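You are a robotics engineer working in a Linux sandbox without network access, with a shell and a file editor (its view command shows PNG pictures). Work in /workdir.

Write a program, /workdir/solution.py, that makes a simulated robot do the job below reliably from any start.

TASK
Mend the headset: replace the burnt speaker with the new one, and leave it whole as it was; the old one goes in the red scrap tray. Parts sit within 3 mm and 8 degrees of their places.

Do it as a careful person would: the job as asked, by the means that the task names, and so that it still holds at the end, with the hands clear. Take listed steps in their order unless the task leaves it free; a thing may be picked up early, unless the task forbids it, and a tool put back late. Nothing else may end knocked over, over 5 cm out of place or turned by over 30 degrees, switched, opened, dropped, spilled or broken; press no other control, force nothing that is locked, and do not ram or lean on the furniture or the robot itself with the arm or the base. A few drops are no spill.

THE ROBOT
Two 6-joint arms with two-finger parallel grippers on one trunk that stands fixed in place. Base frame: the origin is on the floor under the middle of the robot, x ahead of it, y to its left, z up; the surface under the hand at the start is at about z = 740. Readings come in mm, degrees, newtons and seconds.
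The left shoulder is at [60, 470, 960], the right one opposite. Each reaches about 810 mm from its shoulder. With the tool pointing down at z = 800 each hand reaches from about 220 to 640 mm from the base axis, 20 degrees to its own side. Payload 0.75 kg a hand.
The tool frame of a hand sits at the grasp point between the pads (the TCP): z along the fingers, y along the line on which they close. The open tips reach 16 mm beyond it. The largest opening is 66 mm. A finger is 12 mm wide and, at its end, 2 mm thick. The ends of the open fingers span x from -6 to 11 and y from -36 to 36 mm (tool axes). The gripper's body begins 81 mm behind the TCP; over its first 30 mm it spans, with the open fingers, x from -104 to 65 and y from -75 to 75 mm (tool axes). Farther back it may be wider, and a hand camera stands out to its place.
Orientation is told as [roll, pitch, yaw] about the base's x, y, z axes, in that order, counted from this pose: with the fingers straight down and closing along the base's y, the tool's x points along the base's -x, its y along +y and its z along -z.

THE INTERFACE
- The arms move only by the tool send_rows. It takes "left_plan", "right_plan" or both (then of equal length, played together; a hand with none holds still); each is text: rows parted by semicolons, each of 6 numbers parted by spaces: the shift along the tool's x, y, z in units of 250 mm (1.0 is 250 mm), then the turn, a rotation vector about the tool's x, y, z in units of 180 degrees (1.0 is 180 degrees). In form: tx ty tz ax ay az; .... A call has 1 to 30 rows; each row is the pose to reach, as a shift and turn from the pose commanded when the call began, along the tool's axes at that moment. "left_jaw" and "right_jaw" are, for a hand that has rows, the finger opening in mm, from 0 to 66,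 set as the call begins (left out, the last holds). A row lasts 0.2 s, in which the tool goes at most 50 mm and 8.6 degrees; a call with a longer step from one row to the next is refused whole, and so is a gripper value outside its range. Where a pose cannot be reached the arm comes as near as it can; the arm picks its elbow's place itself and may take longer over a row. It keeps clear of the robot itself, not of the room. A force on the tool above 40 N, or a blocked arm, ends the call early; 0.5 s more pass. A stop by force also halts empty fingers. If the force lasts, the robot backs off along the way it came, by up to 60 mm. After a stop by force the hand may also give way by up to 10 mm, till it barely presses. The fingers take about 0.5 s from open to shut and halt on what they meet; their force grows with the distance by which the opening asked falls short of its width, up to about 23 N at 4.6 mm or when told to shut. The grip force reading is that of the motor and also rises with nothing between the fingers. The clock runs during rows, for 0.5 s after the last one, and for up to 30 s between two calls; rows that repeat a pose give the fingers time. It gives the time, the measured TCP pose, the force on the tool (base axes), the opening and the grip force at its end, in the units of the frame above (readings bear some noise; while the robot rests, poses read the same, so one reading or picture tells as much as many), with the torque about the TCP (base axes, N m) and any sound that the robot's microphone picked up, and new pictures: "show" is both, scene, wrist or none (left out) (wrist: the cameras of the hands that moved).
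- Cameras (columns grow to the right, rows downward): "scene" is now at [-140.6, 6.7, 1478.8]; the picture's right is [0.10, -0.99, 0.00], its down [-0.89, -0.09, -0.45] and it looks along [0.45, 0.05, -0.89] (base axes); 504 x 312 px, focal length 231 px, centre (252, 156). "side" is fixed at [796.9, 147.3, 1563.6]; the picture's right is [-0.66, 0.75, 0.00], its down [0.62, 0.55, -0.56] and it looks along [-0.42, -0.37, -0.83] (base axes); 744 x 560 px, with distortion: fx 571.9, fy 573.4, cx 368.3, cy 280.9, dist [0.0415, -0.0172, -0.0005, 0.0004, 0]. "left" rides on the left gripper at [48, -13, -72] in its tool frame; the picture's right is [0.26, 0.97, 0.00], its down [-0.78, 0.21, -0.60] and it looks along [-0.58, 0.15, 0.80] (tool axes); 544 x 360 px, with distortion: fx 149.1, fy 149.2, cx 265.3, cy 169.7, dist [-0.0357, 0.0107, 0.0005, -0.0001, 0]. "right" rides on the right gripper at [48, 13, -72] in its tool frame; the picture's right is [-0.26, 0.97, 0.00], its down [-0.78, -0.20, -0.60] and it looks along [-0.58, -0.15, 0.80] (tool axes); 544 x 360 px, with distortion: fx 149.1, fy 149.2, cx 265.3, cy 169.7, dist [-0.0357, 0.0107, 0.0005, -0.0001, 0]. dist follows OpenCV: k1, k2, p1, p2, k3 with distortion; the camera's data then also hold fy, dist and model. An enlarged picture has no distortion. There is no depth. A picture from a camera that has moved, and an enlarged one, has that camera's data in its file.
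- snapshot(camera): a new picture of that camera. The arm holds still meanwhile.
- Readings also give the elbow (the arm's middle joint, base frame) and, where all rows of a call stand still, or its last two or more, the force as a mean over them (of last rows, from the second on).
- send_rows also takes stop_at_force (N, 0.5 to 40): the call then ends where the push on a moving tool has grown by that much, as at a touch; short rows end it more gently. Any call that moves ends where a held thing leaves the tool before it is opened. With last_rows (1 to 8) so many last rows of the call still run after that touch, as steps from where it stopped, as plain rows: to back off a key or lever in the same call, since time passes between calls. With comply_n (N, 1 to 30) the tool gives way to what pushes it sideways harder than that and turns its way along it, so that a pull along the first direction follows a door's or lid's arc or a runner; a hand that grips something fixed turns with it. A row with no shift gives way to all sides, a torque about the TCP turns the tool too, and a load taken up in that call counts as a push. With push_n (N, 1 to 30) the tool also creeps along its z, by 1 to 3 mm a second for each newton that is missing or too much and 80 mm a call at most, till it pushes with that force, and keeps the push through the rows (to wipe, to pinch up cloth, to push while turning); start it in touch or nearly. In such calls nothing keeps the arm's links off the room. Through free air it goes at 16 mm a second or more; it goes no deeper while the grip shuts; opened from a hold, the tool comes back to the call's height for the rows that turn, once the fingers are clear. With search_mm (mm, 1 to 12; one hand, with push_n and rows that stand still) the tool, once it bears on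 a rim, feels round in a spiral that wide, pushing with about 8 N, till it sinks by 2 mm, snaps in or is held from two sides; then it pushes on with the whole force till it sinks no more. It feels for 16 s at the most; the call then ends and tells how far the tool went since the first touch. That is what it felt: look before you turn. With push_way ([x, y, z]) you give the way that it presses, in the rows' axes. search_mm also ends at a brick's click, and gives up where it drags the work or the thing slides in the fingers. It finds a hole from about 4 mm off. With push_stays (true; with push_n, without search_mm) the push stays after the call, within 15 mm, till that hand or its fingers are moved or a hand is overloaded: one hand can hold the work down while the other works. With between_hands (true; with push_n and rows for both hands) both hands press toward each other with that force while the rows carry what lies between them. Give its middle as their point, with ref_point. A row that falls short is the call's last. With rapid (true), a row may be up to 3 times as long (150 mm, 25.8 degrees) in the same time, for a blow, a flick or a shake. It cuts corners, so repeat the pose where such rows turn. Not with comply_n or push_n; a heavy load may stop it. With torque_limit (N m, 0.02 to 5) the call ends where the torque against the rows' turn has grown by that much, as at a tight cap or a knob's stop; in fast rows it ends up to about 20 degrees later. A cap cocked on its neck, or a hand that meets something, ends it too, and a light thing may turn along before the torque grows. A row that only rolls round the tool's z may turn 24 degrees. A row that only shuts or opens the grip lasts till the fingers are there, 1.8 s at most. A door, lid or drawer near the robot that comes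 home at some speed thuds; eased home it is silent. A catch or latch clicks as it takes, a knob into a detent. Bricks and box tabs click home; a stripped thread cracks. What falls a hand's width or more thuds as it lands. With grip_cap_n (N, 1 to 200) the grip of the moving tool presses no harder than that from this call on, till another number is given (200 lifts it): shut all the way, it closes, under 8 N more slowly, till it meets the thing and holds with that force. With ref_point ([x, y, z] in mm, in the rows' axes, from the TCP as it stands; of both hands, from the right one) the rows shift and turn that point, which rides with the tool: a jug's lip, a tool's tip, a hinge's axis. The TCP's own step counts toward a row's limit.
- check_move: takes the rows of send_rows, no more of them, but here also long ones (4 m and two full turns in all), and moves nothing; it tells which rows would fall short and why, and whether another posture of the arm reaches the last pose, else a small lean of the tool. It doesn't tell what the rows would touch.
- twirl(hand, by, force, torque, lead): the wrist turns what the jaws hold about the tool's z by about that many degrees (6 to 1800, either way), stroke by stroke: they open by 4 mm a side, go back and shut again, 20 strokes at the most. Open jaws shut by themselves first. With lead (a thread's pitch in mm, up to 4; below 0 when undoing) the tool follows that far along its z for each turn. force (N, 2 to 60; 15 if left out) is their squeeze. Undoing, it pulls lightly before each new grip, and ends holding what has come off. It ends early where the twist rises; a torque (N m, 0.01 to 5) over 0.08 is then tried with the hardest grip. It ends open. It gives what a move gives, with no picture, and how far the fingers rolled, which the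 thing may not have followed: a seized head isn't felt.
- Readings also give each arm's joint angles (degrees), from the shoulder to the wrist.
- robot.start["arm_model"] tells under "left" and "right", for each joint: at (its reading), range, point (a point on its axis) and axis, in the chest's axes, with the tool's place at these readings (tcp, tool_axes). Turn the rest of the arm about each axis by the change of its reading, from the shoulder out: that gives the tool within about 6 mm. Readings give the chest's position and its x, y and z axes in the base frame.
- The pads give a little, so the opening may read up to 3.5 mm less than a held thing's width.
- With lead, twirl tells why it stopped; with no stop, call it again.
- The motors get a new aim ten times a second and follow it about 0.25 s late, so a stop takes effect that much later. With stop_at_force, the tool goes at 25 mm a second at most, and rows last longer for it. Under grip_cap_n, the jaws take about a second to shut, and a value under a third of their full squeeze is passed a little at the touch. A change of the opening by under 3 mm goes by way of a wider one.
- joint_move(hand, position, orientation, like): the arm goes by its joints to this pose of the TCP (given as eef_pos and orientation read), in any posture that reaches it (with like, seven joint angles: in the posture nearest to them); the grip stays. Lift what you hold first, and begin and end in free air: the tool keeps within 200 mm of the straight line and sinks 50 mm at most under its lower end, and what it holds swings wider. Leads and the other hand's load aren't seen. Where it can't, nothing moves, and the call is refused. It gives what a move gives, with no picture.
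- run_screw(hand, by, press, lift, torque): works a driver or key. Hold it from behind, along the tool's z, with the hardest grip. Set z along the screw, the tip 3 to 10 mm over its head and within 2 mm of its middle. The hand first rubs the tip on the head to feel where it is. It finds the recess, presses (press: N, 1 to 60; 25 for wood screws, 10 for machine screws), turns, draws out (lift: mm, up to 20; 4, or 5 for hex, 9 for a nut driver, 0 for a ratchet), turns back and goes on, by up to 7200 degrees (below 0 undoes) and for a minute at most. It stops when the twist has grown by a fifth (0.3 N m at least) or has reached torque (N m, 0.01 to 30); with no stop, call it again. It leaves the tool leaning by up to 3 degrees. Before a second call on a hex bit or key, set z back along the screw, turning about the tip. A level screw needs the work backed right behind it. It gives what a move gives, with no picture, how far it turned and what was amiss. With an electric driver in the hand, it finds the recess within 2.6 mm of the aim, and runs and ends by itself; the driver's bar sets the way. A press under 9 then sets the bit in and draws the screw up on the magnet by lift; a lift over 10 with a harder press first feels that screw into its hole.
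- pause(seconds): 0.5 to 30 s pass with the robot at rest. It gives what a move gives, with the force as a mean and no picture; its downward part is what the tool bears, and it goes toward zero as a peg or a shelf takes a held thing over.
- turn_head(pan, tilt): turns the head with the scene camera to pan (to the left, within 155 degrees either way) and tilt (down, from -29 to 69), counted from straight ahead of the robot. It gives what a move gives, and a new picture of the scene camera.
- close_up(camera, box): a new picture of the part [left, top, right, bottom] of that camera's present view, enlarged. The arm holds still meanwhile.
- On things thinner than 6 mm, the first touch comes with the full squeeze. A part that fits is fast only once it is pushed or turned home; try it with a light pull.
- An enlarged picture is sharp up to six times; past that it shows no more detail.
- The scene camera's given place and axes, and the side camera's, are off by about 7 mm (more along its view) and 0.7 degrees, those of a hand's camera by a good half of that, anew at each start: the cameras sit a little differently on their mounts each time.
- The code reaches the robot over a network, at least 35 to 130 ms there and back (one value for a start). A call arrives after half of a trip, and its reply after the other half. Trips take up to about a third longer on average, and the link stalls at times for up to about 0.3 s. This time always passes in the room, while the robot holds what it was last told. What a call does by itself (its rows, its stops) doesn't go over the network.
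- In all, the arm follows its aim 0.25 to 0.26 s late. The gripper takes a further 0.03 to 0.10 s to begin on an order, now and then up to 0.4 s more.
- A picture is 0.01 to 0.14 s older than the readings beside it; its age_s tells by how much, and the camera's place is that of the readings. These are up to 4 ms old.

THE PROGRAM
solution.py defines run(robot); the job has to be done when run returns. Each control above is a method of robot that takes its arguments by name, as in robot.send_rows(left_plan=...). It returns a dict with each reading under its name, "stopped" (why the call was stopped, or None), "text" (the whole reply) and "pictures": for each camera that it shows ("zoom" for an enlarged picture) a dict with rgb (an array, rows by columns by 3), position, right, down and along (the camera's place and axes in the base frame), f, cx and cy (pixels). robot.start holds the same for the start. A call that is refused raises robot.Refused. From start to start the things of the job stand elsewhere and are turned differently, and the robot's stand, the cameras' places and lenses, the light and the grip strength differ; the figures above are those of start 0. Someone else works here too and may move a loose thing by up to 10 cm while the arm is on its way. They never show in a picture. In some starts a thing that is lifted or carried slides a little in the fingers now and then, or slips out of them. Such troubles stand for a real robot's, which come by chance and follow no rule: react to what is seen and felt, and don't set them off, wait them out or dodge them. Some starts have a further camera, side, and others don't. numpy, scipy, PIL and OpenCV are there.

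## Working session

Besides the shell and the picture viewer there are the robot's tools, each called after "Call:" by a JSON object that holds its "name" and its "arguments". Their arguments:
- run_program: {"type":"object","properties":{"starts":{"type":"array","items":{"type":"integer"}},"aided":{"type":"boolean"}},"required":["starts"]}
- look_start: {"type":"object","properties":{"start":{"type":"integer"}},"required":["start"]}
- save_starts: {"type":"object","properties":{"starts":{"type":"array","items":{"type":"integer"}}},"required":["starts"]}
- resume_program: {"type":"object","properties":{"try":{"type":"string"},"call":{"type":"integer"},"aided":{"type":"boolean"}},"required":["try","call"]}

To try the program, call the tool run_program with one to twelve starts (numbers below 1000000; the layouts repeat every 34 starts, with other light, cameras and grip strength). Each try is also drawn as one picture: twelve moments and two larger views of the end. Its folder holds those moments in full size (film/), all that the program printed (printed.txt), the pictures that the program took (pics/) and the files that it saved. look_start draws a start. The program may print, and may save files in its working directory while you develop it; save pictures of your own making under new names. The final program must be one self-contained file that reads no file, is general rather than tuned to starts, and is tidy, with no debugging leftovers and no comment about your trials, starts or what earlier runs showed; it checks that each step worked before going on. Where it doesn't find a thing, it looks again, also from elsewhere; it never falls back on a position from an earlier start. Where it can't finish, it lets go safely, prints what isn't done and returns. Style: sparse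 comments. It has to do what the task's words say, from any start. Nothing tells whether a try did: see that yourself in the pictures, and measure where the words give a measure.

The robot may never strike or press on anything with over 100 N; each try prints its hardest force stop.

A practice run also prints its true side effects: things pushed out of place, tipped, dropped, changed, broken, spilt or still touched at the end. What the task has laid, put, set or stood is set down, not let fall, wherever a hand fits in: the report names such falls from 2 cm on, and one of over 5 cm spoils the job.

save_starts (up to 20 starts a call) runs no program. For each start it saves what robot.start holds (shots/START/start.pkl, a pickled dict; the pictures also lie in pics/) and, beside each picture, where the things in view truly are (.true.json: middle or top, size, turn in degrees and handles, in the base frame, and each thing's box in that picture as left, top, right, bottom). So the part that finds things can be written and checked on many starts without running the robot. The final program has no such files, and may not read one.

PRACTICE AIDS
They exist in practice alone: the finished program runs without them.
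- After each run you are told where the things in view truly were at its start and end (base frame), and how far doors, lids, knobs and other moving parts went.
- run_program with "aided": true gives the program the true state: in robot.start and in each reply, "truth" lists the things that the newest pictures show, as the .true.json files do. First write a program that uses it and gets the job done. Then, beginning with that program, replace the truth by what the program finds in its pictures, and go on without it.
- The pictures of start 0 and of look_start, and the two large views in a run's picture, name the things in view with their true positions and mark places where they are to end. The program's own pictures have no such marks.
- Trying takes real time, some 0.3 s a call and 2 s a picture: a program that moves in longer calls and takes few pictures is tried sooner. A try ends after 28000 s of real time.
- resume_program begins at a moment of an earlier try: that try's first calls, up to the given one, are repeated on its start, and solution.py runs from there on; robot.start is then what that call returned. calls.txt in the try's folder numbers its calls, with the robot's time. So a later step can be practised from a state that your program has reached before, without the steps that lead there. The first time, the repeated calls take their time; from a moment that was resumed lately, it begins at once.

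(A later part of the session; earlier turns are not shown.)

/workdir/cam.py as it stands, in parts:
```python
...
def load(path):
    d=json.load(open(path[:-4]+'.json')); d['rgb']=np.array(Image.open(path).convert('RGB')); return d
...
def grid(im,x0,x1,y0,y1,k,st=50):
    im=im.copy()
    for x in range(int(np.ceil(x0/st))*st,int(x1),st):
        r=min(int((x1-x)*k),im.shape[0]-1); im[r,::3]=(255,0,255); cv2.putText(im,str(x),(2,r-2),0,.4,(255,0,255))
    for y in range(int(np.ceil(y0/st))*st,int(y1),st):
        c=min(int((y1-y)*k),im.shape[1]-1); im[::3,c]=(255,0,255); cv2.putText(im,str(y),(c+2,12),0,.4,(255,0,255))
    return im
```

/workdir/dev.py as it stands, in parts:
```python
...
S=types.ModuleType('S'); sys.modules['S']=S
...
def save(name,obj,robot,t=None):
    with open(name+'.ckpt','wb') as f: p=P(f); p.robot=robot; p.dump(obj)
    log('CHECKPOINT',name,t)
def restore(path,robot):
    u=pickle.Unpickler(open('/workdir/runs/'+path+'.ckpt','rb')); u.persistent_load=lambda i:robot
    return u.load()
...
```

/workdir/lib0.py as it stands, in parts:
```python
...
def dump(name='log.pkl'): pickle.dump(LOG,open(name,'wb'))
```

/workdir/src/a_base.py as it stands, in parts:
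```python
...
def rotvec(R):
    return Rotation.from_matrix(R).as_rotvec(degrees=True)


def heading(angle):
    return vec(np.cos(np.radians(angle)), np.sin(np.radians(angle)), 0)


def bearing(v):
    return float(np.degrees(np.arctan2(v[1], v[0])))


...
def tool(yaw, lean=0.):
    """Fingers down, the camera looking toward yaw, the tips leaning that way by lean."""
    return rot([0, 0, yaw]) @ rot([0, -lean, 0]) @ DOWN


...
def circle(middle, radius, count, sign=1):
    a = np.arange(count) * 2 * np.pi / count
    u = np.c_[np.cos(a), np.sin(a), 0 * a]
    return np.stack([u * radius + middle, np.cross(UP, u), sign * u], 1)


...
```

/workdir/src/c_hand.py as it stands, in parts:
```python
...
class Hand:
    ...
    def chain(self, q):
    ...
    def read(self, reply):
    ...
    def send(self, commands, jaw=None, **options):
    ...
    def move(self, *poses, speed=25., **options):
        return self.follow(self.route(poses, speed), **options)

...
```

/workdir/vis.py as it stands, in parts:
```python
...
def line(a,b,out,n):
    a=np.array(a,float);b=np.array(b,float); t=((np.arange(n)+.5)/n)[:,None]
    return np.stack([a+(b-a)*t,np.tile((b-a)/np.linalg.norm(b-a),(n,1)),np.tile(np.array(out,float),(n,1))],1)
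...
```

```bash
cd /workdir; cat src/c_hand.py dev.py ex.py solution.py show.py
```

```text
# ---------------------------------------------------------------- the arms

JOINTS = [0, 1, 3, 4, 5, 6]
TIP = vec(4.2, 0, 16)
FINGER = [np.array(hull, float) for hull in (
    [(4.9, 0, 0), (-4.9, 0, 0), (4.9, 2, 0), (-4.9, 2, 0), (15, 26, -53), (16, 5, -54), (-25, 5, -56), (-24, 26, -54)],
    [(15, 6, -52), (15, 24, -53), (21, 5, -61), (23, 27, -61), (23, 6, -68), (23, 27, -70), (-28, 5, -59),
     (-23, 14, -103)],
    [(17, 11, -73), (17, 23, -65), (-23, 11, -72), (24, 5, -93), (7, 39, -93), (-25, 4, -96), (-25, 4, -59)])]


def on_finger(points, side, gap):
    return np.array(points, float) * (1, side, 1) + (0, side * gap / 2, 0)


def finger_edges(gap, camera_y):
    parts = []
    for s in (-1, 1):
        a, b, c, d, e = on_finger([(5.31, 2.91, -2), (8.94, 10.7, -20), (4.88, 0, 0), (-4.85, 0, 0), (-12, 1.9, -20)],
                                  s, gap)
        parts.append(segment(a, b, (1, s, .3), 20))
        if gap / 2 - s * camera_y > 8:
            parts += [segment(c, d, (0, -s, 0), 12)[2:-2], segment(d, e, (0, -s, 0), 20)[2:]]
    return np.concatenate(parts)


class Hand:
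    """An arm with soft, sticky joints. Its poses are those of the point between the fingertips."""

    def __init__(self, robot, side):
        self.robot, self.side = robot, side
        start = robot.start
        model = start['arm_model'][side]
        self.zero = np.array(model['at'])[JOINTS]
        self.points = np.array(model['point'])[JOINTS] + start['chest position']
        self.axes = unit(np.array(model['axis'])[JOINTS])
        self.limits = np.array(model['range'])[JOINTS]
        self.tcp = np.array(model['tcp']) + start['chest position'], orthonormal(np.transpose(model['tool_axes']))
        self.board = np.zeros(3), np.eye(3)
        self.error = np.zeros(9)
        self.cov = np.diag(vec(1.5, 1.5, 2.5, 2.5, 3, 2.5, 10, 10, 6) ** 2)
        # How far each joint rests from its command after moving up or down its range.
        self.lag = np.array([[-.2, .15, -.25, -.1, -.55, -.35], [.25, 2.1, 1.35, .1, .35, .35]])
        self.mount = None
        self.read(start)
        self.command = self.q.copy()
        self.q_seen = self.q.copy()

    def chain(self, q):
        R, t, axes, points = np.eye(3), np.zeros(3), [], []
        for axis, point, angle in zip(self.axes, self.points, q - self.zero):
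            axes.append(R @ axis)
            points.append(R @ point + t)
            turn = rot(axis * angle)
            t, R = t + R @ (point - turn @ point), R @ turn
        p = R @ self.tcp[0] + t
        J = np.r_[np.radians(np.cross(axes, p - np.array(points))).T, np.transpose(axes)]
        return p, R @ self.tcp[1], J

    def read(self, reply):
        self.reply = reply
        self.gap = reply[self.side + '_finger_gap']
        self.squeeze = reply[self.side + '_grasp_force']
        q = np.array(reply[self.side + '_joint angles'])[JOINTS]
        R = Rotation.from_euler('xyz', reply[self.side + '_orientation'], degrees=True).as_matrix() @ DOWN
        p0, R0, J = self.chain(q)
        w = 1 / vec(.15, .15, .15, .06, .06, .06) ** 2
        miss = np.r_[reply[self.side + '_eef_pos'] - p0, rotvec(R @ R0.T)]
        self.q = q + np.linalg.solve(J.T * w @ J + np.eye(6) / .05 ** 2, J.T * w @ miss)

    def pose(self, q=None, error=None):
        error = self.error if error is None else error
        p, R, _ = self.chain((self.q if q is None else q) + error[:6])
        origin, axes = self.board
        return axes.T @ (p + R @ TIP + error[6:] - origin), axes.T @ R

    def shoulder(self):
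        origin, axes = self.board
        return axes.T @ (self.points[1] - origin)

    def solve(self, p, R, q=None):
        """The joint readings at which the fingertips are there, or None."""
        origin, axes = self.board
        R = axes @ R
        p = axes @ p + origin - self.error[6:] - R @ TIP
        q = (self.q if q is None else q) + self.error[:6]
        for _ in range(40):
            p0, R0, J = self.chain(q)
            miss = np.r_[p - p0, rotvec(R @ R0.T)]
            if abs(miss).max() < 1e-3:
                q = q - self.error[:6]
                inside = (q > self.limits[:, 0] + 3).all() and (q < self.limits[:, 1] - 3).all()
                return q if inside and q[2] > 17 else None
            step = np.linalg.solve(J.T @ J + 1e-4 * np.eye(6), J.T @ miss)
            q = q + step * min(1, 15 / abs(step).max())
            q[2] = max(q[2], 13 + self.error[2])
        return None

    def send(self, commands, jaw=None, **options):
        for k in range(0, len(commands), 30):
            p0, R0, _ = self.chain(self.command)
            rows = []
            for command in commands[k:k + 30]:
                p, R, _ = self.chain(command)
                rows.append(' '.join('%.6f' % v for v in np.r_[R0.T @ (p - p0) / 250, rotvec(R0.T @ R) / 180]))
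            options[self.side + '_plan'] = '; '.join(rows)
            if jaw is not None:
                options[self.side + '_jaw'] = float(np.clip(jaw, 0, 66))
            self.read(self.robot.send_rows(**options))
            self.command = command
            if self.reply['stopped']:
                self.command = self.q - self.lag.mean(0)
                return False
        return True

    def jump(self, q):
        """Go by the joints, through free air."""
        self.command = q - self.lag.mean(0)
        p, R, _ = self.chain(self.command)
        angles = Rotation.from_matrix(R @ DOWN).as_euler('xyz', degrees=True)
        self.read(self.robot.joint_move(hand=self.side, position=p.tolist(), orientation=angles.tolist(),
                                        like=np.insert(self.command, 2, 0).tolist()))

    def follow(self, path, free=True, jaw=None, hold=1, **options):
        """Run along these joint readings, leading each joint by its lag; in free air, learn the lag."""
        commands, q, command, way = [], self.q.copy(), self.command.copy(), np.zeros(6)
        for goal in path:
            moves = abs(goal - q) > (.02, .04, .04, .06, .06, .1)
            way = np.where(moves, np.sign(goal - q), way)
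            q = np.where(moves, goal, q)
            command = np.where(moves, goal - np.where(way > 0, self.lag[0], self.lag[1]), command)
            commands.append(command)
        done = self.send(commands + commands[-1:] * hold, jaw, **options)
        if done and free:
            for row, went in enumerate((way > 0, way < 0)):
                self.lag[row, went] += .8 * (self.q - self.command - self.lag[row])[went]
        return done

    def route(self, poses, speed):
        """Joint readings along straight lines through these poses, slowing toward the end."""
        corners = [self.pose()] + list(poses)
        legs = [max(norm(b[0] - a[0]) / speed, norm(rotvec(b[1] @ a[1].T)) / 6, 1e-6)
                for a, b in zip(corners, corners[1:])]
        ends = np.cumsum(legs)
        ease = min(1., ends[-1] / 2)
        count = int(np.ceil(ends[-1] + 2 * ease))
        pace = np.minimum(1, np.minimum(np.arange(count) + .5, count - .5 - np.arange(count)) / (2 * ease))
        path, q = [], self.q
        for s in np.cumsum(pace) / pace.sum() * ends[-1]:
            k = min(np.searchsorted(ends, s), len(legs) - 1)
            (p0, R0), (p1, R1), t = corners[k], corners[k + 1], 1 - (ends[k] - s) / legs[k]
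            q = self.solve(p0 + t * (p1 - p0), rot(t * rotvec(R1 @ R0.T)) @ R0, q)
            if q is None:
                raise Trouble('the %s arm cannot reach %s' % (self.side, p1.round()))
            path.append(q)
        return path

    def move(self, *poses, speed=25., **options):
        return self.follow(self.route(poses, speed), **options)

    def settle(self, p, R, within=.4, tries=4):
        for _ in range(tries):
            at, turned = self.pose()
            if norm((at - p) * (1, 1, .4)) < within and norm(rotvec(turned @ R.T)) < 2 * within:
                break
            self.move((p, R), speed=8.)

    def grip(self, gap, rows=5, **options):
        self.send([self.command] * rows, gap, **options)

    def picture(self, box=None):
        """A picture in the frame of the fingertips."""
        if box is None:
            reply = self.robot.snapshot(camera=self.side)
        else:
            reply = self.robot.close_up(camera=self.side, box=[int(v) for v in box])
        view = View(reply['pictures'][self.side if box is None else 'zoom'])
        if self.mount is None:
            p, R, _ = self.chain(self.q)
            self.mount = R.T @ (view.p - p) - TIP, R.T @ view.R
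        view.p, view.R = self.mount
        for side in (-1, 1):
            for hull in FINGER:
                view.cover(on_finger(hull, side, self.gap))
        if box is None:
            self.lens = view
            view.free[int(.88 * view.size[1]):] = 0
        return view

    def calibrate(self):
        """Find the camera's place from the outline of the fingers."""
        self.picture()
        middle = self.lens.project(vec(0, 0, -8))
        shots = []
        for gap in (66, 40, 18):
            self.grip(gap)
            shots.append((self.picture(np.r_[middle - (105, 65), middle + (105, 75)]), self.gap))
        p0, R0 = self.mount
        grid = np.stack(np.meshgrid(*[np.arange(-16, 16.1, 1.6)] * 3), -1).reshape(-1, 3)
        score = 0
        for view, gap in shots:
            dark = cv2.GaussianBlur(-np.log(view.rgb.max(2) + 20), (0, 0), 3)
            edges = finger_edges(gap, p0[1])[::2]
            n = view.normals(edges)[1]
            uv = view.project(edges[None, :, 0] - grid[:, None])
            score = score + (sample(dark, uv - 4 * n) - sample(dark, uv + 4 * n)).clip(-1, .6).sum(1)
        x = np.r_[grid[score.argmax()], 0, 0, 0]
        for span in (8, 5, 3, 2):
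            pairs = []
            for view, gap in shots:
                edges = finger_edges(gap, p0[1] + x[1])
                uv, n = view.at(p0 + x[:3], rot(x[3:]) @ R0).normals(edges)
                seen, drop = find_steps(-view.rgb.mean(2), uv, n, span)
                ok = (drop > 12) & (uv > 3).all(1) & (uv < view.size - 4).all(1)
                pairs.append((view, edges[ok, 0], seen[ok], n[ok]))

            def miss(y):
                return np.concatenate([((view.at(p0 + y[:3], rot(y[3:]) @ R0).project(P) - seen) * n).sum(1)
                                       for view, P, seen, n in pairs])
            x, _ = robust_fit(miss, x, 0 * x, np.diag(vec(8, 8, 8, .35, .35, .35) ** -2), span / 4)
        self.mount = p0 + x[:3], rot(x[3:]) @ R0
        return (abs(miss(x)) < .6).sum() > 150

    def in_board(self, view, error=None):
        p, R = self.pose(error=error)
        return view.at(p + R @ self.mount[0], R @ self.mount[1])

    def look(self, hidden=None):
        """Take a picture and correct the hand's pose by the board in it; gives the view in the board's frame."""
        view = self.picture()
        if hidden is not None:
            view.cover(hidden)
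        way = abs(self.q - self.q_seen)
        drift = np.r_[.05 + .1 * np.minimum(way, 1) + .008 * way, [.15 + .02 * way[:3].max()] * 3]
        self.cov, self.q_seen = self.cov + np.diag(drift ** 2), self.q.copy()

        def place(x):
            return self.in_board(view, x)
        x, H, agree = fit_board(place, self.error, self.error, np.linalg.inv(self.cov), (7, 4, 2.5, 2))
        edges = np.concatenate([BLUE_EDGES, WHITE_EDGES])[:, 0]
        expected = view.shows(place(x).project(edges)).sum()
        if agree < .5 * expected or self.cov[1, 1] > 1:
            wide = self.cov + np.diag(vec(.3, .3, .5, .5, .5, .5, 1, 1, 1) ** 2)
            other = search_board(place, self.error, wide, np.random.default_rng(0))
            if other[2] > agree + 5:
                x, H, agree = other
        self.sure = agree >= max(30, .3 * expected)
        if self.sure:
            self.error, self.cov = x, np.linalg.inv(H)
        self.agree = agree, expected
        return place(self.error)

    def zoom(self, P, margin=6):
        """An enlarged picture of these points, in the board's frame."""
        uv = self.in_board(self.lens).project(np.atleast_2d(P))
        size = self.lens.size
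        half = np.clip(((np.ptp(uv, axis=0) / 2 + margin) / size).max(), 1 / 12, .5) * size
        middle = np.clip((uv.min(0) + uv.max(0)) / 2, half, size - half)
        return self.in_board(self.picture(np.r_[middle - half, middle + half].round()))
"""dev helpers: exec the src parts into one namespace, log pictures, checkpoint."""
import glob,pickle,sys,types,os
import numpy as np
np.set_printoptions(precision=2,suppress=True,linewidth=220)
S=types.ModuleType('S'); sys.modules['S']=S
for f in sorted(glob.glob('/workdir/src/*.py')): exec(compile(open(f).read(),f,'exec'),S.__dict__)
LOG=[]
def log(*a):
    with open('dev.txt','a') as f: print(*a,file=f)
def st(h,tag=''):
    p,R=h.pose(); r=h.reply
    extra=' | '.join(l for l in r['text'].split('\n') if not l.startswith(('left','right','time','chest','head')))
    log(f"{r['time']:.1f}",h.side[0],tag,'p',p,'z',R[:,2]*57.3,'off',h.q-h.command,'F',r[h.side+'_contact_force'],'gap',h.gap,h.squeeze,r['stopped'] or '',extra)
def keep(tag,view,h=None,**kw):
    v=S.copy.copy(view); v.rgb=v.rgb.astype(np.uint8); v.free=v.free.astype(np.uint8)
    d=dict(tag=tag,view=v,**kw)
    if h is not None: d.update(pose=h.pose(),q=h.q.copy(),gap=h.gap,side=h.side,error=h.error.copy(),mount=h.mount,time=h.reply['time'])
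    with open('views.pkl','ab') as f: pickle.dump(d,f)
    return view
def views(run):
    out=[]
    with open(run+'/views.pkl','rb') as f:
        while True:
            try: d=pickle.load(f)
            except EOFError: return out
            d['view'].rgb=d['view'].rgb.astype(np.float32); d['view'].free=d['view'].free.astype(np.float32); out.append(d)
class P(pickle.Pickler):
    def persistent_id(s,o): return 'robot' if o is s.robot else None
def save(name,obj,robot,t=None):
    with open(name+'.ckpt','wb') as f: p=P(f); p.robot=robot; p.dump(obj)
    log('CHECKPOINT',name,t)
def restore(path,robot):
    u=pickle.Unpickler(open('/workdir/runs/'+path+'.ckpt','rb')); u.persistent_load=lambda i:robot
    return u.load()
def truth(reply,origin,names=None):
    for t in reply.get('truth') or []:
        if 'centre' in t and not any(k in t['name'] for k in ('shirt','basket','leaflet','board')) and (names is None or any(n in t['name'] for n in names)):
            log('   T',t['name'],np.array(t['centre'])-origin,t.get('size'),'yaw',t.get('yaw'),'tilt',t.get('tilt'),t.get('foot_top_z'))
def draw(im,uv,col=(255,0,255),r=14):
    import cv2
    for u,v in np.reshape(uv,(-1,2)):
        if abs(u)<1e4 and abs(v)<1e4: cv2.circle(im,(int(u*16),int(v*16)),r,col,-1,cv2.LINE_AA,4)
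def sheet(ims,cols=3,w=544,out='/workdir/pics/m1.png',tags=None):
    import cv2
    from PIL import Image
    h=int(w*360/544); ims=[cv2.resize(np.clip(i,0,255).astype(np.uint8),(w,h),interpolation=cv2.INTER_AREA) for i in ims]
    for k,i in enumerate(ims): cv2.putText(i,str(tags[k] if tags else k),(3,12),0,.45,(255,255,0),1,cv2.LINE_AA)
    while len(ims)%cols: ims.append(ims[0]*0)
    Image.fromarray(np.vstack([np.hstack(ims[i:i+cols]) for i in range(0,len(ims),cols)])).save(out)
import sys; sys.path.insert(0,'/workdir')
from dev import *
from S import *
def setup(robot):
    L,R=Hand(robot,'left'),Hand(robot,'right')
    for h,s in ((L,1),(R,-1)):
        h.jump(h.solve(vec(300,s*400,950),tool(-s*15)))
    v=View(robot.turn_head(pan=0,tilt=52)['pictures']['scene'])
    o,A,_=find_board(v,np.random.default_rng(0))
    for h in (L,R): h.board=(o,A); log('calib',h.calibrate(),h.mount[0])
    return L,R
def look(h,tag='look',**kw):
    p0=h.pose()[0]; v=h.look(**kw); keep(tag,v,h); st(h,f'{tag} {h.agree} jump {h.pose()[0]-p0}'); return v
def cup(robot):
    return [np.array(t['centre'])*[1,1,0] for t in robot.start['truth'] if t['name']=='black ear pad'][0]
import sys; sys.path.insert(0,'/workdir')
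from ex import *
def run(robot):
    L,R,C=restore('009_start2/b',robot); h=L
    T=tool(-50); g=heading(220)*37
    s=vec(40,190,0)
    h.move((s+g+UP*824,T)); look(h)
    h.move((s+g+UP*775,T),speed=10); look(h)
    keep('padz',h.zoom(circle(s+UP*770,50,12)[:,0]),h)
    h.move((s+g+UP*764,T),speed=3,free=False); look(h)
    h.grip(32); h.move((s+g+UP*820,T),speed=10); look(h); truth(robot.snapshot(camera='left'),C,['pad'])
    h.move((vec(0,20,830),T),jaw=66); look(h)
    h.move((vec(0,0,800),T)); look(h); keep('z',h.zoom(circle(vec(0,0,770),42,12)[:,0]),h)
    T=tool(0)
    h.move((vec(0,0,790),T)); look(h); h.settle(vec(0,0,790),T); look(h); keep('z',h.zoom(circle(vec(0,0,770),42,12)[:,0]),h)
    save('a',(L,R,C),robot,h.reply['time'])
    h.move((vec(0,0,774),T),speed=4); look(h)
    h.grip(0,grip_cap_n=12); look(h,'gripped')
    for z in (778,784,800):
        h.move((UP*z,T),speed=4,free=False); look(h,'lift'); truth(robot.snapshot(camera='left'),C,['screen'])
    s=vec(-60,190,0)
    h.move((s+UP*800,T)); look(h); keep('z',h.zoom(circle(s+UP*800,35,12)[:,0]),h)
    h.move((s+UP*760,T),speed=10); look(h)
    h.move((s+UP*750,T),speed=3,free=False); look(h)
    h.grip(66); h.move((s+UP*800,T),speed=10); look(h); truth(robot.snapshot(camera='left'),C,['screen'])
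    T=tool(-45)
    h.move((vec(0,0,800),T)); look(h); keep('z',h.zoom(circle(vec(0,0,770),42,12)[:,0]),h)
    for x,y in ((-23,23),(23,23)): keep('zp',h.zoom(vec(x,y,775)),h)
    save('b',(L,R,C),robot,h.reply['time'])
from dev import *
V=views(sys.argv[1]); cols=int(sys.argv[2]); w=int(sys.argv[3]); a=sys.argv[4:]
idx=[i for i,v in enumerate(V) if not a or str(i) in a or any(not k.isdigit() and k in v['tag'] for k in a)]
sheet([255*(V[i]['view'].rgb/255)**.8 for i in idx],cols,w,tags=[f"{i} {V[i]['tag']}" for i in idx]); print(len(V),len(idx))
```

```bash
cd /workdir; ls runs runs/010_start2 runs/010_start2/pics | head -80; cat runs/010_start2/dev.txt | cut -c1-260 | tail -40; cat runs/010_start2/printed.txt | tail -30
```

```text
runs:
002_start1
004_start1
005_start1
006_start2
007_start2
008_start0
008_start18
008_start24
008_start5
008_start6
008_start9
009_start2
010_start2

runs/010_start2:
a.ckpt
b.ckpt
calls.txt
dev.txt
film
film.png
pics
printed.txt
solution.py
views.pkl

runs/010_start2/pics:
061_left.json
061_left.png
064_left.json
064_left.png
066_left.json
066_left.png
067_zoom.json
067_zoom.png
070_left.json
070_left.png
073_left.json
073_left.png
074_left.json
074_left.png
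077_left.json
077_left.png
079_left.json
079_left.png
080_zoom.json
080_zoom.png
082_left.json
082_left.png
088_left.json
088_left.png
089_zoom.json
089_zoom.png
092_left.json
092_left.png
094_left.json
094_left.png
096_left.json
096_left.png
097_left.json
097_left.png
100_left.json
100_left.png
101_left.json
101_left.png
103_left.json
103_left.png
104_left.json
104_left.png
107_left.json
107_left.png
108_zoom.json
108_zoom.png
110_left.json
110_left.png
112_left.json
112_left.png
116_left.json
116_left.png
52.9 l look (196, np.int64(239)) jump [-0.08  1.28  0.54] p [ 11.13 167.42 825.97] z [  0.08   0.04 -57.3 ] off [ 0.31  1.99 -0.03 -0.16  0.11  0.34] F [3.5, -3.4, -1.0] gap 16.0 14.0  
55.6 l look (150, np.int64(165)) jump [-0.01  0.18 -0.65] p [ 11.74 167.14 776.48] z [  0.21  -0.09 -57.3 ] off [-0.14  0.14  0.27 -0.14  0.02  0.12] F [-0.1, -0.3, 1.1] gap 16.0 14.5  
58.0 l look (136, np.int64(149)) jump [-0.01  0.02 -0.01] p [ 10.75 167.68 765.73] z [ -0.21   0.21 -57.3 ] off [-0.18 -0.03  0.54 -0.17  0.47 -0.15] F [-5.4, 4.4, 9.5] gap 15.9 14.7  
62.4 l look (183, np.int64(223)) jump [ 0.13 -0.02  0.55] p [ 10.85 165.5  818.74] z [  0.13  -0.04 -57.3 ] off [ 0.03  2.1   0.75 -0.18 -0.25 -0.04] F [0.5, 0.4, -1.8] gap 31.6 0.0  
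   T black ear pad [ 39. 190. 764.] [88.0, 88.0, 26.0] yaw -89.0 tilt 0 [751.0, 777.0]
65.0 l look (191, np.int64(239)) jump [-0.76 -0.8  -0.08] p [ -1.95  20.44 827.12] z [ -0.13   0.13 -57.3 ] off [ 0.    0.13  1.42 -0.11 -0.58 -0.05] F [-4.8, 4.6, 0.3] gap 65.9 0.2  
66.6 l look (182, np.int64(231)) jump [ 0.22 -0.04 -0.35] p [ -0.61   0.59 799.11] z [ -0.2    0.18 -57.3 ] off [ 0.02  0.15  1.39 -0.1  -0.36 -0.16] F [-3.6, 5.3, 0.6] gap 65.9 0.1  
69.9 l look (114, np.int64(148)) jump [ 0.02  0.26 -0.33] p [ -0.14   2.56 786.86] z [ -0.37   0.31 -57.3 ] off [ 0.15  2.13  0.66 -0.08 -0.09 -0.3 ] F [1.0, -0.1, -2.2] gap 65.9 0.0  
74.2 l look (112, np.int64(145)) jump [ 0.03 -0.29  0.26] p [ -0.6   -0.19 789.68] z [ -0.15   0.06 -57.3 ] off [ 0.21  2.11  1.14 -0.08 -0.24 -0.32] F [0.4, -1.1, -1.3] gap 65.9 0.0  
CHECKPOINT a 74.2
76.4 l look (101, np.int64(135)) jump [ 0.    0.   -0.03] p [  1.52  -1.09 774.62] z [ -0.11  -0.15 -57.3 ] off [ 0.1   0.69 -0.11  0.19  0.43 -0.01] F [-0.7, 1.2, 1.5] gap 65.9 0.0  
79.0 l gripped (87, np.int64(117)) jump [0.18 0.2  0.18] p [  2.9   -0.73 773.67] z [  0.23  -0.14 -57.3 ] off [ 0.11  0.71  0.07 -0.11  0.    0.09] F [-0.8, 2.4, 1.8] gap 54.0 10.5  
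80.6 l lift (92, np.int64(121)) jump [ 0.1  -0.09  0.06] p [  2.07   0.18 775.74] z [  0.27  -0.25 -57.3 ] off [-0.34  2.16  0.41 -0.15 -1.19  0.51] F [10.0, -11.4, -4.1] gap 54.0 10.7  heard: pop
   T red dust screen [ -1.   2. 781.] [55.0, 55.0, 7.0] yaw -91.0 tilt 1 [777.0, 785.0]
82.7 l lift (103, np.int64(132)) jump [0.02 0.   0.08] p [ -0.1   -0.25 782.87] z [ -0.06   0.12 -57.3 ] off [-0.15  2.38  0.82 -0.14 -0.26  0.43] F [1.1, -1.6, -1.9] gap 54.0 10.5  
   T red dust screen [ -3.   1. 788.] [55.0, 55.0, 7.0] yaw -92.0 tilt 2 [783.0, 792.0]
85.1 l lift (114, np.int64(141)) jump [-0.03 -0.02 -0.05] p [ -0.66  -0.12 798.5 ] z [ -0.21   0.19 -57.3 ] off [ 0.15  2.44  0.74 -0.07 -0.12 -0.08] F [0.0, -0.3, -2.1] gap 54.0 9.9  
   T red dust screen [ -3.   1. 803.] [55.0, 55.0, 7.0] yaw -92.0 tilt 2 [799.0, 808.0]
88.2 l look (157, np.int64(171)) jump [-0.39  1.59  0.17] p [-56.98 187.18 801.99] z [  0.57  -0.42 -57.3 ] off [ 0.3   2.34 -0.8  -0.16  0.41  0.66] F [2.8, -3.0, -1.9] gap 54.0 10.7  
90.7 l look (109, np.int64(124)) jump [-0.1  -0.04 -1.09] p [-61.05 191.69 759.58] z [ -0.02   0.07 -57.3 ] off [ 0.16  0.25 -0.09 -0.12  0.2   0.55] F [0.7, -0.7, 1.2] gap 54.0 10.2  
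92.8 l look (107, np.int64(124)) jump [ 0.07 -0.1   0.06] p [-56.64 186.91 752.67] z [  0.48  -0.32 -57.3 ] off [-0.15  0.25  0.52 -0.2   0.37  0.33] F [-1.0, 2.1, 1.0] gap 54.0 10.7  
97.0 l look (174, np.int64(191)) jump [-0.15  0.1   0.98] p [-55.95 188.95 806.42] z [  0.42  -0.29 -57.3 ] off [-0.07  1.94  0.39  0.09  0.22 -0.25] F [-0.3, 0.0, -1.5] gap 66.0 0.0  
   T red dust screen [-59. 186. 755.] [55.0, 55.0, 7.0] yaw -92.0 tilt 0 [751.0, 758.0]
100.1 l look (172, np.int64(222)) jump [-0.31 -1.32 -0.94] p [ -0.86  -1.43 795.41] z [ -0.08   0.34 -57.3 ] off [-0.14  0.78  0.35  0.09  0.06  0.33] F [0.3, -0.3, 0.9] gap 66.0 0.2  
CHECKPOINT b 100.1
```

```bash
cd /workdir; python3 show.py runs/010_start2 3 544 z zp padz; ls start0/pics
```

```text
25 7
000_left.json
000_left.png
000_right.json
000_right.png
000_scene.json
000_scene.png
000_side.json
000_side.png
```

View /workdir/pics/m1.png

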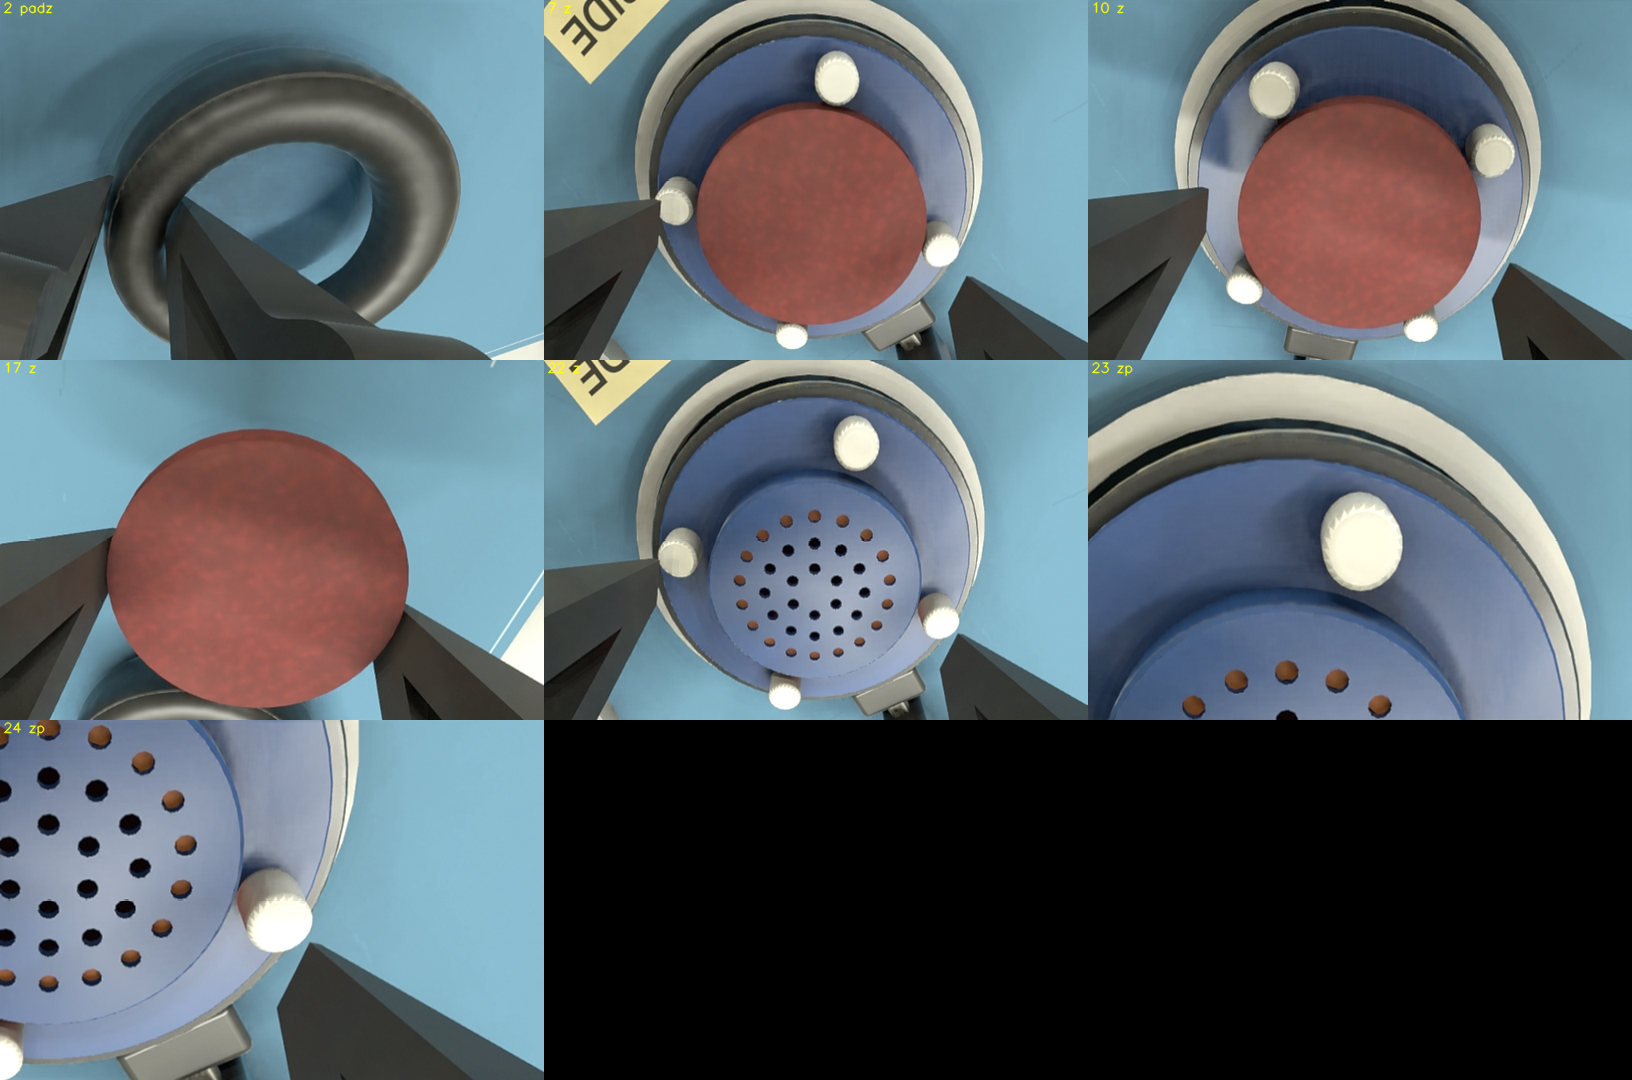

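View /workdir/start0/pics/000_side.png

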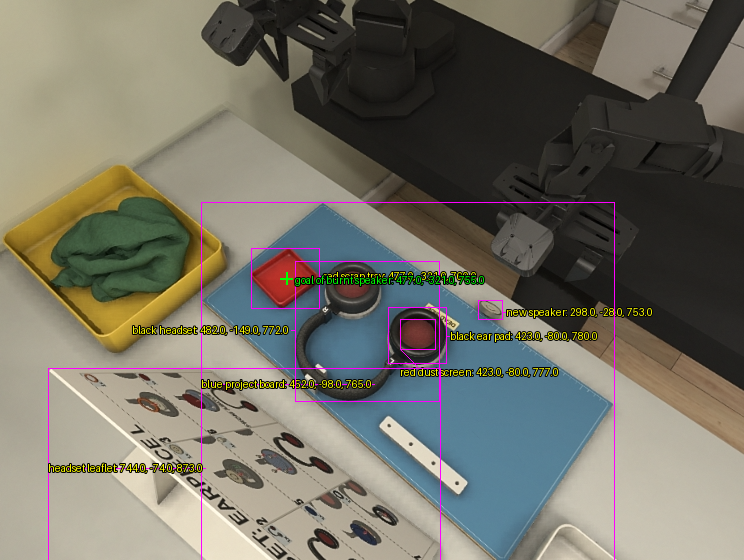

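```bash
cd /workdir; grep -n "100.1" runs/010_start2/calls.txt | head; tail -3 runs/010_start2/calls.txt | cut -c1-200
cat > solution.py <<'E'
import sys; sys.path.insert(0,'/workdir')
from ex import *
def run(robot):
    L,R,C=restore('010_start2/b',robot); h=L
    T=tool(-45)
    h.move((vec(0,0,850),T)); rec=[]
    def note(tag): rec.append((tag,h.reply['time'],h.command.copy(),h.q.copy(),np.array(h.reply['left_contact_force']),np.array(h.reply['left_moment'])))
    note('s')
    base=h.command.copy(); step=vec(.04,.15,.12,.03,.07,.06)
    for k in list(range(1,11))+list(range(9,-21,-1))+list(range(-19,11)):
        h.send([base+k*step]); note('stair')
    for t in (1,3,10):
        h.read(robot.pause(seconds=t)); note('pause')
    # ramps of the same length at several speeds
    for n in (1,3,6,12,24):
        for s in (-1,1):
            c=h.command.copy()
            h.send([c+s*30*step*(i+1)/n for i in range(n)]); note('ramp%d'%n)
            h.read(robot.pause(seconds=1)); note('p1')
            h.read(robot.pause(seconds=3)); note('p3')
    pickle.dump(rec,open('rec.pkl','wb'))
E
```

```text
101:101 100.1 s send_rows
102:102 100.1 s snapshot
103 100.3 s close_up
104 100.4 s close_up
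105 100.5 s close_up
```

Call:
{"name": "resume_program", "arguments": {"try": "runs/010_start2", "call": 105, "aided": true}}

```text
start 2: the program crashed; ended at 170 s after 75 calls; force stops 0; side effects: none; picture: runs/011_start2/film.png
truly, at the start (base frame, mm): new speaker middle [324.0, -85.0, 758.0], turned -99.0 degrees; red dust screen middle [423.0, 20.0, 777.0], turned -90.0 degrees; black ear pad middle [423.0, 20.0, 780.0], turned -90.0 degrees; scrap top [312.0, -232.0, 755.0], turned -158.0 degrees; red scrap tray middle [312.0, -232.0, 760.0], turned -158.0 degrees; black headset middle [482.0, -49.0, 772.0], turned -90.0 degrees; blue project board middle [452.0, 2.0, 765.0], turned -90.0 degrees
truly, at the end (base frame, mm): new speaker middle [324.0, -85.0, 758.0], turned -99.0 degrees; orange gasket middle [423.0, 21.0, 776.0], turned -90.0 degrees; blue speaker plate middle [423.0, 21.0, 775.0], turned -90.0 degrees; white pin middle [446.0, -3.0, 771.0], turned -90.0 degrees; white pin middle [446.0, 44.0, 772.0], turned -90.0 degrees; white pin middle [400.0, 44.0, 772.0], turned -90.0 degrees; white pin middle [400.0, -3.0, 771.0], turned -90.0 degrees; red dust screen middle [366.0, 206.0, 755.0], turned -91.0 degrees; black ear pad middle [463.0, 209.0, 764.0], turned -89.0 degrees; burnt speaker middle [423.0, 21.0, 770.0], turned -90.0 degrees; scrap top [312.0, -232.0, 755.0], turned -158.0 degrees; blue project board middle [452.0, 2.0, 765.0], turned -90.0 degrees; black headset middle [482.0, -49.0, 773.0], turned -90.0 degrees; red scrap tray middle [312.0, -232.0, 760.0], turned -158.0 degrees; headset leaflet middle [782.0, -58.0, 873.0], turned -85.0 degrees; green t-shirt middle [619.0, -472.0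, 773.0]
Traceback (most recent call last):
  File "solution.py", line 18, in run
    h.send([c+s*30*step*(i+1)/n for i in range(n)]); note('ramp%d'%n)
    ~~~~~~^^^^^^^^^^^^^^^^^^^^^^^^^^^^^^^^^^^^^^^^^
  File "/workdir/src/c_hand.py", line 111, in send
    self.read(self.robot.send_rows(**options))
              ~~~~~~~~~~~~~~~~~~~~^^^^^^^^^^^
Refused: row 1 steps farther than a row can; nothing moved
```

```bash
cd /workdir; sed -i 's/for n in (1,3,6,12,24):/pickle.dump(rec,open("rec.pkl","wb"))\n    for n in (2,4,8,16,30):/' solution.py; cat solution.py | tail -9
```

```text
    # ramps of the same length at several speeds
    pickle.dump(rec,open("rec.pkl","wb"))
    for n in (2,4,8,16,30):
        for s in (-1,1):
            c=h.command.copy()
            h.send([c+s*30*step*(i+1)/n for i in range(n)]); note('ramp%d'%n)
            h.read(robot.pause(seconds=1)); note('p1')
            h.read(robot.pause(seconds=3)); note('p3')
    pickle.dump(rec,open('rec.pkl','wb'))
```

Call:
{"name": "resume_program", "arguments": {"try": "runs/010_start2", "call": 105}}

```text
start 2: the program ran to its end; ended at 252 s after 104 calls; force stops 0; side effects: none; picture: runs/012_start2/film.png
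truly, at the start (base frame, mm): new speaker middle [324.0, -85.0, 758.0], turned -99.0 degrees; red dust screen middle [423.0, 20.0, 777.0], turned -90.0 degrees; black ear pad middle [423.0, 20.0, 780.0], turned -90.0 degrees; scrap top [312.0, -232.0, 755.0], turned -158.0 degrees; red scrap tray middle [312.0, -232.0, 760.0], turned -158.0 degrees; black headset middle [482.0, -49.0, 772.0], turned -90.0 degrees; blue project board middle [452.0, 2.0, 765.0], turned -90.0 degrees
truly, at the end (base frame, mm): new speaker middle [324.0, -85.0, 758.0], turned -99.0 degrees; orange gasket middle [423.0, 21.0, 776.0], turned -90.0 degrees; blue speaker plate middle [423.0, 21.0, 775.0], turned -90.0 degrees; white pin middle [446.0, -3.0, 771.0], turned -90.0 degrees; white pin middle [446.0, 44.0, 772.0], turned -90.0 degrees; white pin middle [400.0, 44.0, 772.0], turned -90.0 degrees; white pin middle [400.0, -3.0, 771.0], turned -90.0 degrees; red dust screen middle [366.0, 206.0, 755.0], turned -91.0 degrees; black ear pad middle [463.0, 209.0, 764.0], turned -89.0 degrees; burnt speaker middle [423.0, 21.0, 770.0], turned -90.0 degrees; scrap top [312.0, -232.0, 755.0], turned -158.0 degrees; blue project board middle [452.0, 2.0, 765.0], turned -90.0 degrees; black headset middle [482.0, -49.0, 773.0], turned -90.0 degrees; red scrap tray middle [312.0, -232.0, 760.0], turned -158.0 degrees; headset leaflet middle [782.0, -58.0, 873.0], turned -85.0 degrees; green t-shirt middle [619.0, -472.0, 773.0]
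```

```bash
cd /workdir; cat > an8.py <<'E'
import pickle,numpy as np,sys
import matplotlib; matplotlib.use('Agg'); import matplotlib.pyplot as plt
np.set_printoptions(precision=2,suppress=True,linewidth=200)
r=pickle.load(open(sys.argv[1]+'/rec.pkl','rb'))
s=[x for x in r if x[0] in('s','stair')]
c=np.array([x[2] for x in s]); q=np.array([x[3] for x in s])
f,a=plt.subplots(2,3,figsize=(15,9))
for j in range(6): a.flat[j].plot(c[:,j]-c[0,j],q[:,j]-c[0,j],'.-'); a.flat[j].grid(); a.flat[j].set_title('J%d'%[1,2,4,5,6,7][j])
plt.tight_layout(); plt.savefig('pics/m1.png',dpi=80)
for x in r[len(s)-1:]: print(x[0],x[1],x[3]-x[2],x[4])
E
python3 an8.py runs/012_start2 || python3 -c "import matplotlib"
```

```text
Traceback (most recent call last):
  File "/workdir/an8.py", line 2, in <module>
    import matplotlib; matplotlib.use('Agg'); import matplotlib.pyplot as plt
    ^^^^^^^^^^^^^^^^^
ModuleNotFoundError: No module named 'matplotlib'
Traceback (most recent call last):
  File "<string>", line 1, in <module>
    import matplotlib
ModuleNotFoundError: No module named 'matplotlib'
```

```bash
cd /workdir; cat > plot.py <<'E'
import cv2,numpy as np
from PIL import Image
COL=[(200,0,0),(0,130,0),(0,0,220),(200,120,0),(150,0,150),(0,150,150),(90,90,90)]
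def panel(series,title='',w=500,h=380,lines=True):
    im=np.full((h,w,3),255,np.uint8)
    X=np.concatenate([np.asarray(s[0],float) for s in series]); Y=np.concatenate([np.asarray(s[1],float) for s in series])
    x0,x1,y0,y1=X.min(),X.max()+1e-9,Y.min(),Y.max()+1e-9
    fx=lambda x:(50+(np.asarray(x)-x0)/(x1-x0)*(w-60)); fy=lambda y:(h-25-(np.asarray(y)-y0)/(y1-y0)*(h-45))
    def ticks(a,b):
        s=10**np.floor(np.log10((b-a)/4)); s*=1 if (b-a)/s<9 else 2 if (b-a)/s<18 else 5
        return np.arange(np.ceil(a/s)*s,b,s)
    for t in ticks(x0,x1): cv2.line(im,(int(fx(t)),20),(int(fx(t)),h-25),(220,)*3); cv2.putText(im,'%.4g'%round(t,6),(int(fx(t))-10,h-8),0,.38,(0,0,0),1,cv2.LINE_AA)
    for t in ticks(y0,y1): cv2.line(im,(50,int(fy(t))),(w-10,int(fy(t))),(220,)*3); cv2.putText(im,'%.4g'%round(t,6),(2,int(fy(t))+4),0,.38,(0,0,0),1,cv2.LINE_AA)
    for k,s in enumerate(series):
        p=np.c_[fx(s[0]),fy(s[1])].round().astype(np.int32)
        if lines: cv2.polylines(im,[p],False,COL[k%7],1,cv2.LINE_AA)
        for q in p: cv2.circle(im,tuple(int(v) for v in q),2,COL[k%7],-1)
    cv2.putText(im,title,(55,14),0,.5,(0,0,0),1,cv2.LINE_AA); return im
def grid(ps,cols,out='/workdir/pics/m1.png'):
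    ps=list(ps)
    while len(ps)%cols: ps.append(ps[0]*0+255)
    Image.fromarray(np.vstack([np.hstack(ps[i:i+cols]) for i in range(0,len(ps),cols)])).save(out)
E
cat > an8.py <<'E'
import pickle,numpy as np,sys
from plot import *
np.set_printoptions(precision=2,suppress=True,linewidth=200)
r=pickle.load(open(sys.argv[1]+'/rec.pkl','rb'))
s=[x for x in r if x[0] in('s','stair')]
c=np.array([x[2] for x in s]); q=np.array([x[3] for x in s])
grid([panel([(c[:,j]-c[0,j],q[:,j]-c[0,j])],'J%d'%[1,2,4,5,6,7][j],420,320) for j in range(6)],3)
for x in r[len(s)-1:]: print(x[0],x[1],x[3]-x[2],x[4])
E
python3 an8.py runs/012_start2
```

```text
stair 155.7 [-0.16  0.69  0.4  -0.01  0.21 -0.15] [-3.6  5.5 -0.4]
pause 157.3 [-0.15  0.72  0.33 -0.01  0.21 -0.15] [-4.4  4.8  0.3]
pause 160.8 [-0.14  0.79  0.2  -0.01  0.28 -0.14] [-3.7  4.1 -0.3]
pause 171.4 [-0.1   0.92  0.02 -0.05  0.3  -0.16] [-0.7  2.   0.3]
ramp2 172.3 [-0.08  3.66 -1.79  0.2   1.46 -0.04] [ 0.  -0.5 -2. ]
p1 173.9 [-0.11  3.63 -2.06  0.2   1.52 -0.05] [ 3.8 -3.5 -0.7]
p3 177.4 [-0.1   3.52 -2.08  0.16  1.49 -0.05] [ 2.9 -3.5 -0.1]
ramp2 178.4 [-0.01  1.17 -1.71 -0.22  0.59 -0.27] [ 0.1 -0.9  0.7]
p1 179.9 [-0.02  1.26 -1.69 -0.25  0.66 -0.27] [-0.4  0.   0.2]
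p3 183.4 [ 0.01  1.32 -1.59 -0.24  0.69 -0.26] [-0.1  0.4  0.6]
ramp4 184.8 [0.19 2.89 0.02 0.04 0.42 0.17] [ 0.6 -0.9 -2. ]
p1 186.3 [ 0.16  2.84 -0.18  0.05  0.48  0.16] [ 0.2 -0.2 -1.8]
p3 189.9 [ 0.15  2.73 -0.29  0.04  0.49  0.15] [ 1.2 -0.6 -0.8]
ramp4 191.2 [-0.3   0.21  0.6  -0.13  0.19 -0.22] [-4.4  2.8 -1.8]
p1 192.8 [-0.3   0.29  0.6  -0.07  0.31 -0.16] [-3.5  5.1 -0.3]
p3 196.3 [-0.28  0.34  0.49 -0.06  0.37 -0.16] [-3.5  4.5 -0.2]
ramp8 198.5 [-0.18  2.84 -0.38  0.09  0.58 -0.02] [ 3.4 -5.3 -0.7]
p1 200.0 [-0.19  2.8  -0.4   0.09  0.59 -0.03] [ 3.8 -4.6 -0.4]
p3 203.6 [-0.19  2.69 -0.41  0.04  0.57 -0.02] [ 3.  -4.  -0.1]
ramp8 205.7 [-0.08  0.25  0.44 -0.34 -0.3   0.12] [0.3 1.  0.6]
p1 207.3 [-0.09  0.37  0.43 -0.2  -0.13  0.15] [-1.1  0.3  1. ]
p3 210.8 [-0.09  0.42  0.5  -0.15 -0.11  0.11] [-1.3 -0.5 -0.4]
ramp16 214.6 [0.12 2.49 0.19 0.04 0.58 0.24] [ 2.1 -3.1 -1.2]
p1 216.1 [0.15 2.43 0.19 0.04 0.55 0.25] [ 2.4 -2.7 -1.7]
p3 219.7 [0.12 2.34 0.13 0.07 0.49 0.24] [ 2.4 -3.  -0.1]
ramp16 223.4 [-0.09  1.02 -0.58 -0.04  0.5  -0.07] [ 1.8 -1.2  0.8]
p1 225.0 [-0.09  1.01 -0.51 -0.04  0.47 -0.06] [0.1 0.3 0.3]
p3 228.5 [-0.08  1.06 -0.44 -0.03  0.42 -0.06] [0.5 0.1 0.8]
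ramp30 235.1 [ 0.17  2.57 -0.16  0.08  0.4   0.12] [ 3.8 -5.2 -0.4]
p1 236.7 [ 0.13  2.53 -0.17  0.07  0.42  0.14] [ 4.4 -4.4 -0.3]
p3 240.2 [ 0.12  2.4  -0.09  0.07  0.41  0.14] [ 3.6 -4.4 -0.9]
ramp30 246.8 [-0.08  0.71 -0.4  -0.11  0.17 -0.25] [-0.1  0.   0.8]
p1 248.3 [-0.07  0.75 -0.37 -0.1   0.19 -0.25] [ 0.5 -0.9  0.2]
p3 251.8 [-0.04  0.77 -0.27 -0.13  0.19 -0.24] [ 0.8 -0.5  0.3]
```

View /workdir/pics/m1.png

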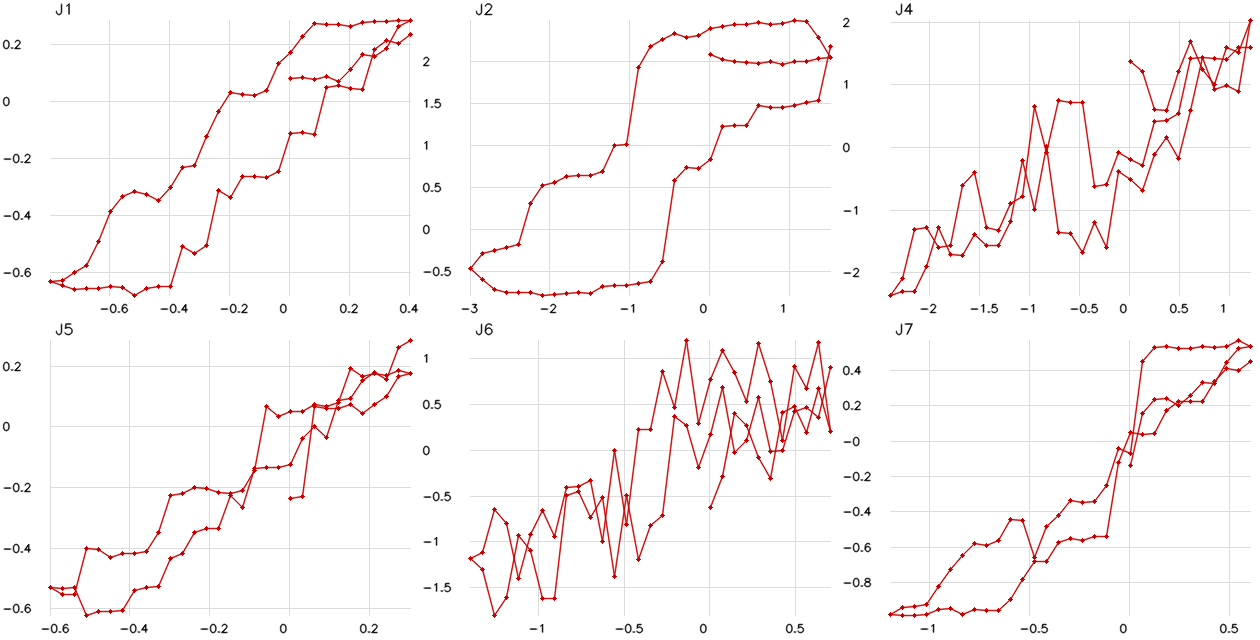

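```bash
cd /workdir; cat > an9.py <<'E'
from dev import *
from plot import *
class Rb: pass
L,R,C=restore('010_start2/b',Rb())
r=pickle.load(open(sys.argv[1]+'/rec.pkl','rb'))
c=np.array([x[2] for x in r]); q=np.array([x[3] for x in r])
tau=[];E=[]
for x in r:
    p,Rr,J=L.chain(x[3]); tau.append(np.degrees(J[:3].T@x[4])/1000+J[3:].T@x[5])
    pc,Rc,_=L.chain(x[2]); u=S.heading(S.bearing(p-L.points[1]))
    E.append(np.r_[(p-pc)@u,(p-pc)@np.cross(S.UP,u),(p-pc)[2],S.rotvec(Rr@Rc.T)@np.cross(S.UP,u)])
tau=np.array(tau);E=np.array(E); print(q[0])
n=np.arange(len(r))
grid([panel([(q[:,j]-c[:,j],tau[:,j])],'J%d'%[1,2,4,5,6,7][j],420,300,False) for j in range(6)]+[panel([(n,E[:,k])],t,420,300) for k,t in ((0,'radial'),(2,'z'),(3,'pitch'))],3)
E
python3 an9.py runs/012_start2
```

```text
[51.93 55.67 38.66 -2.   85.48  4.82]
```

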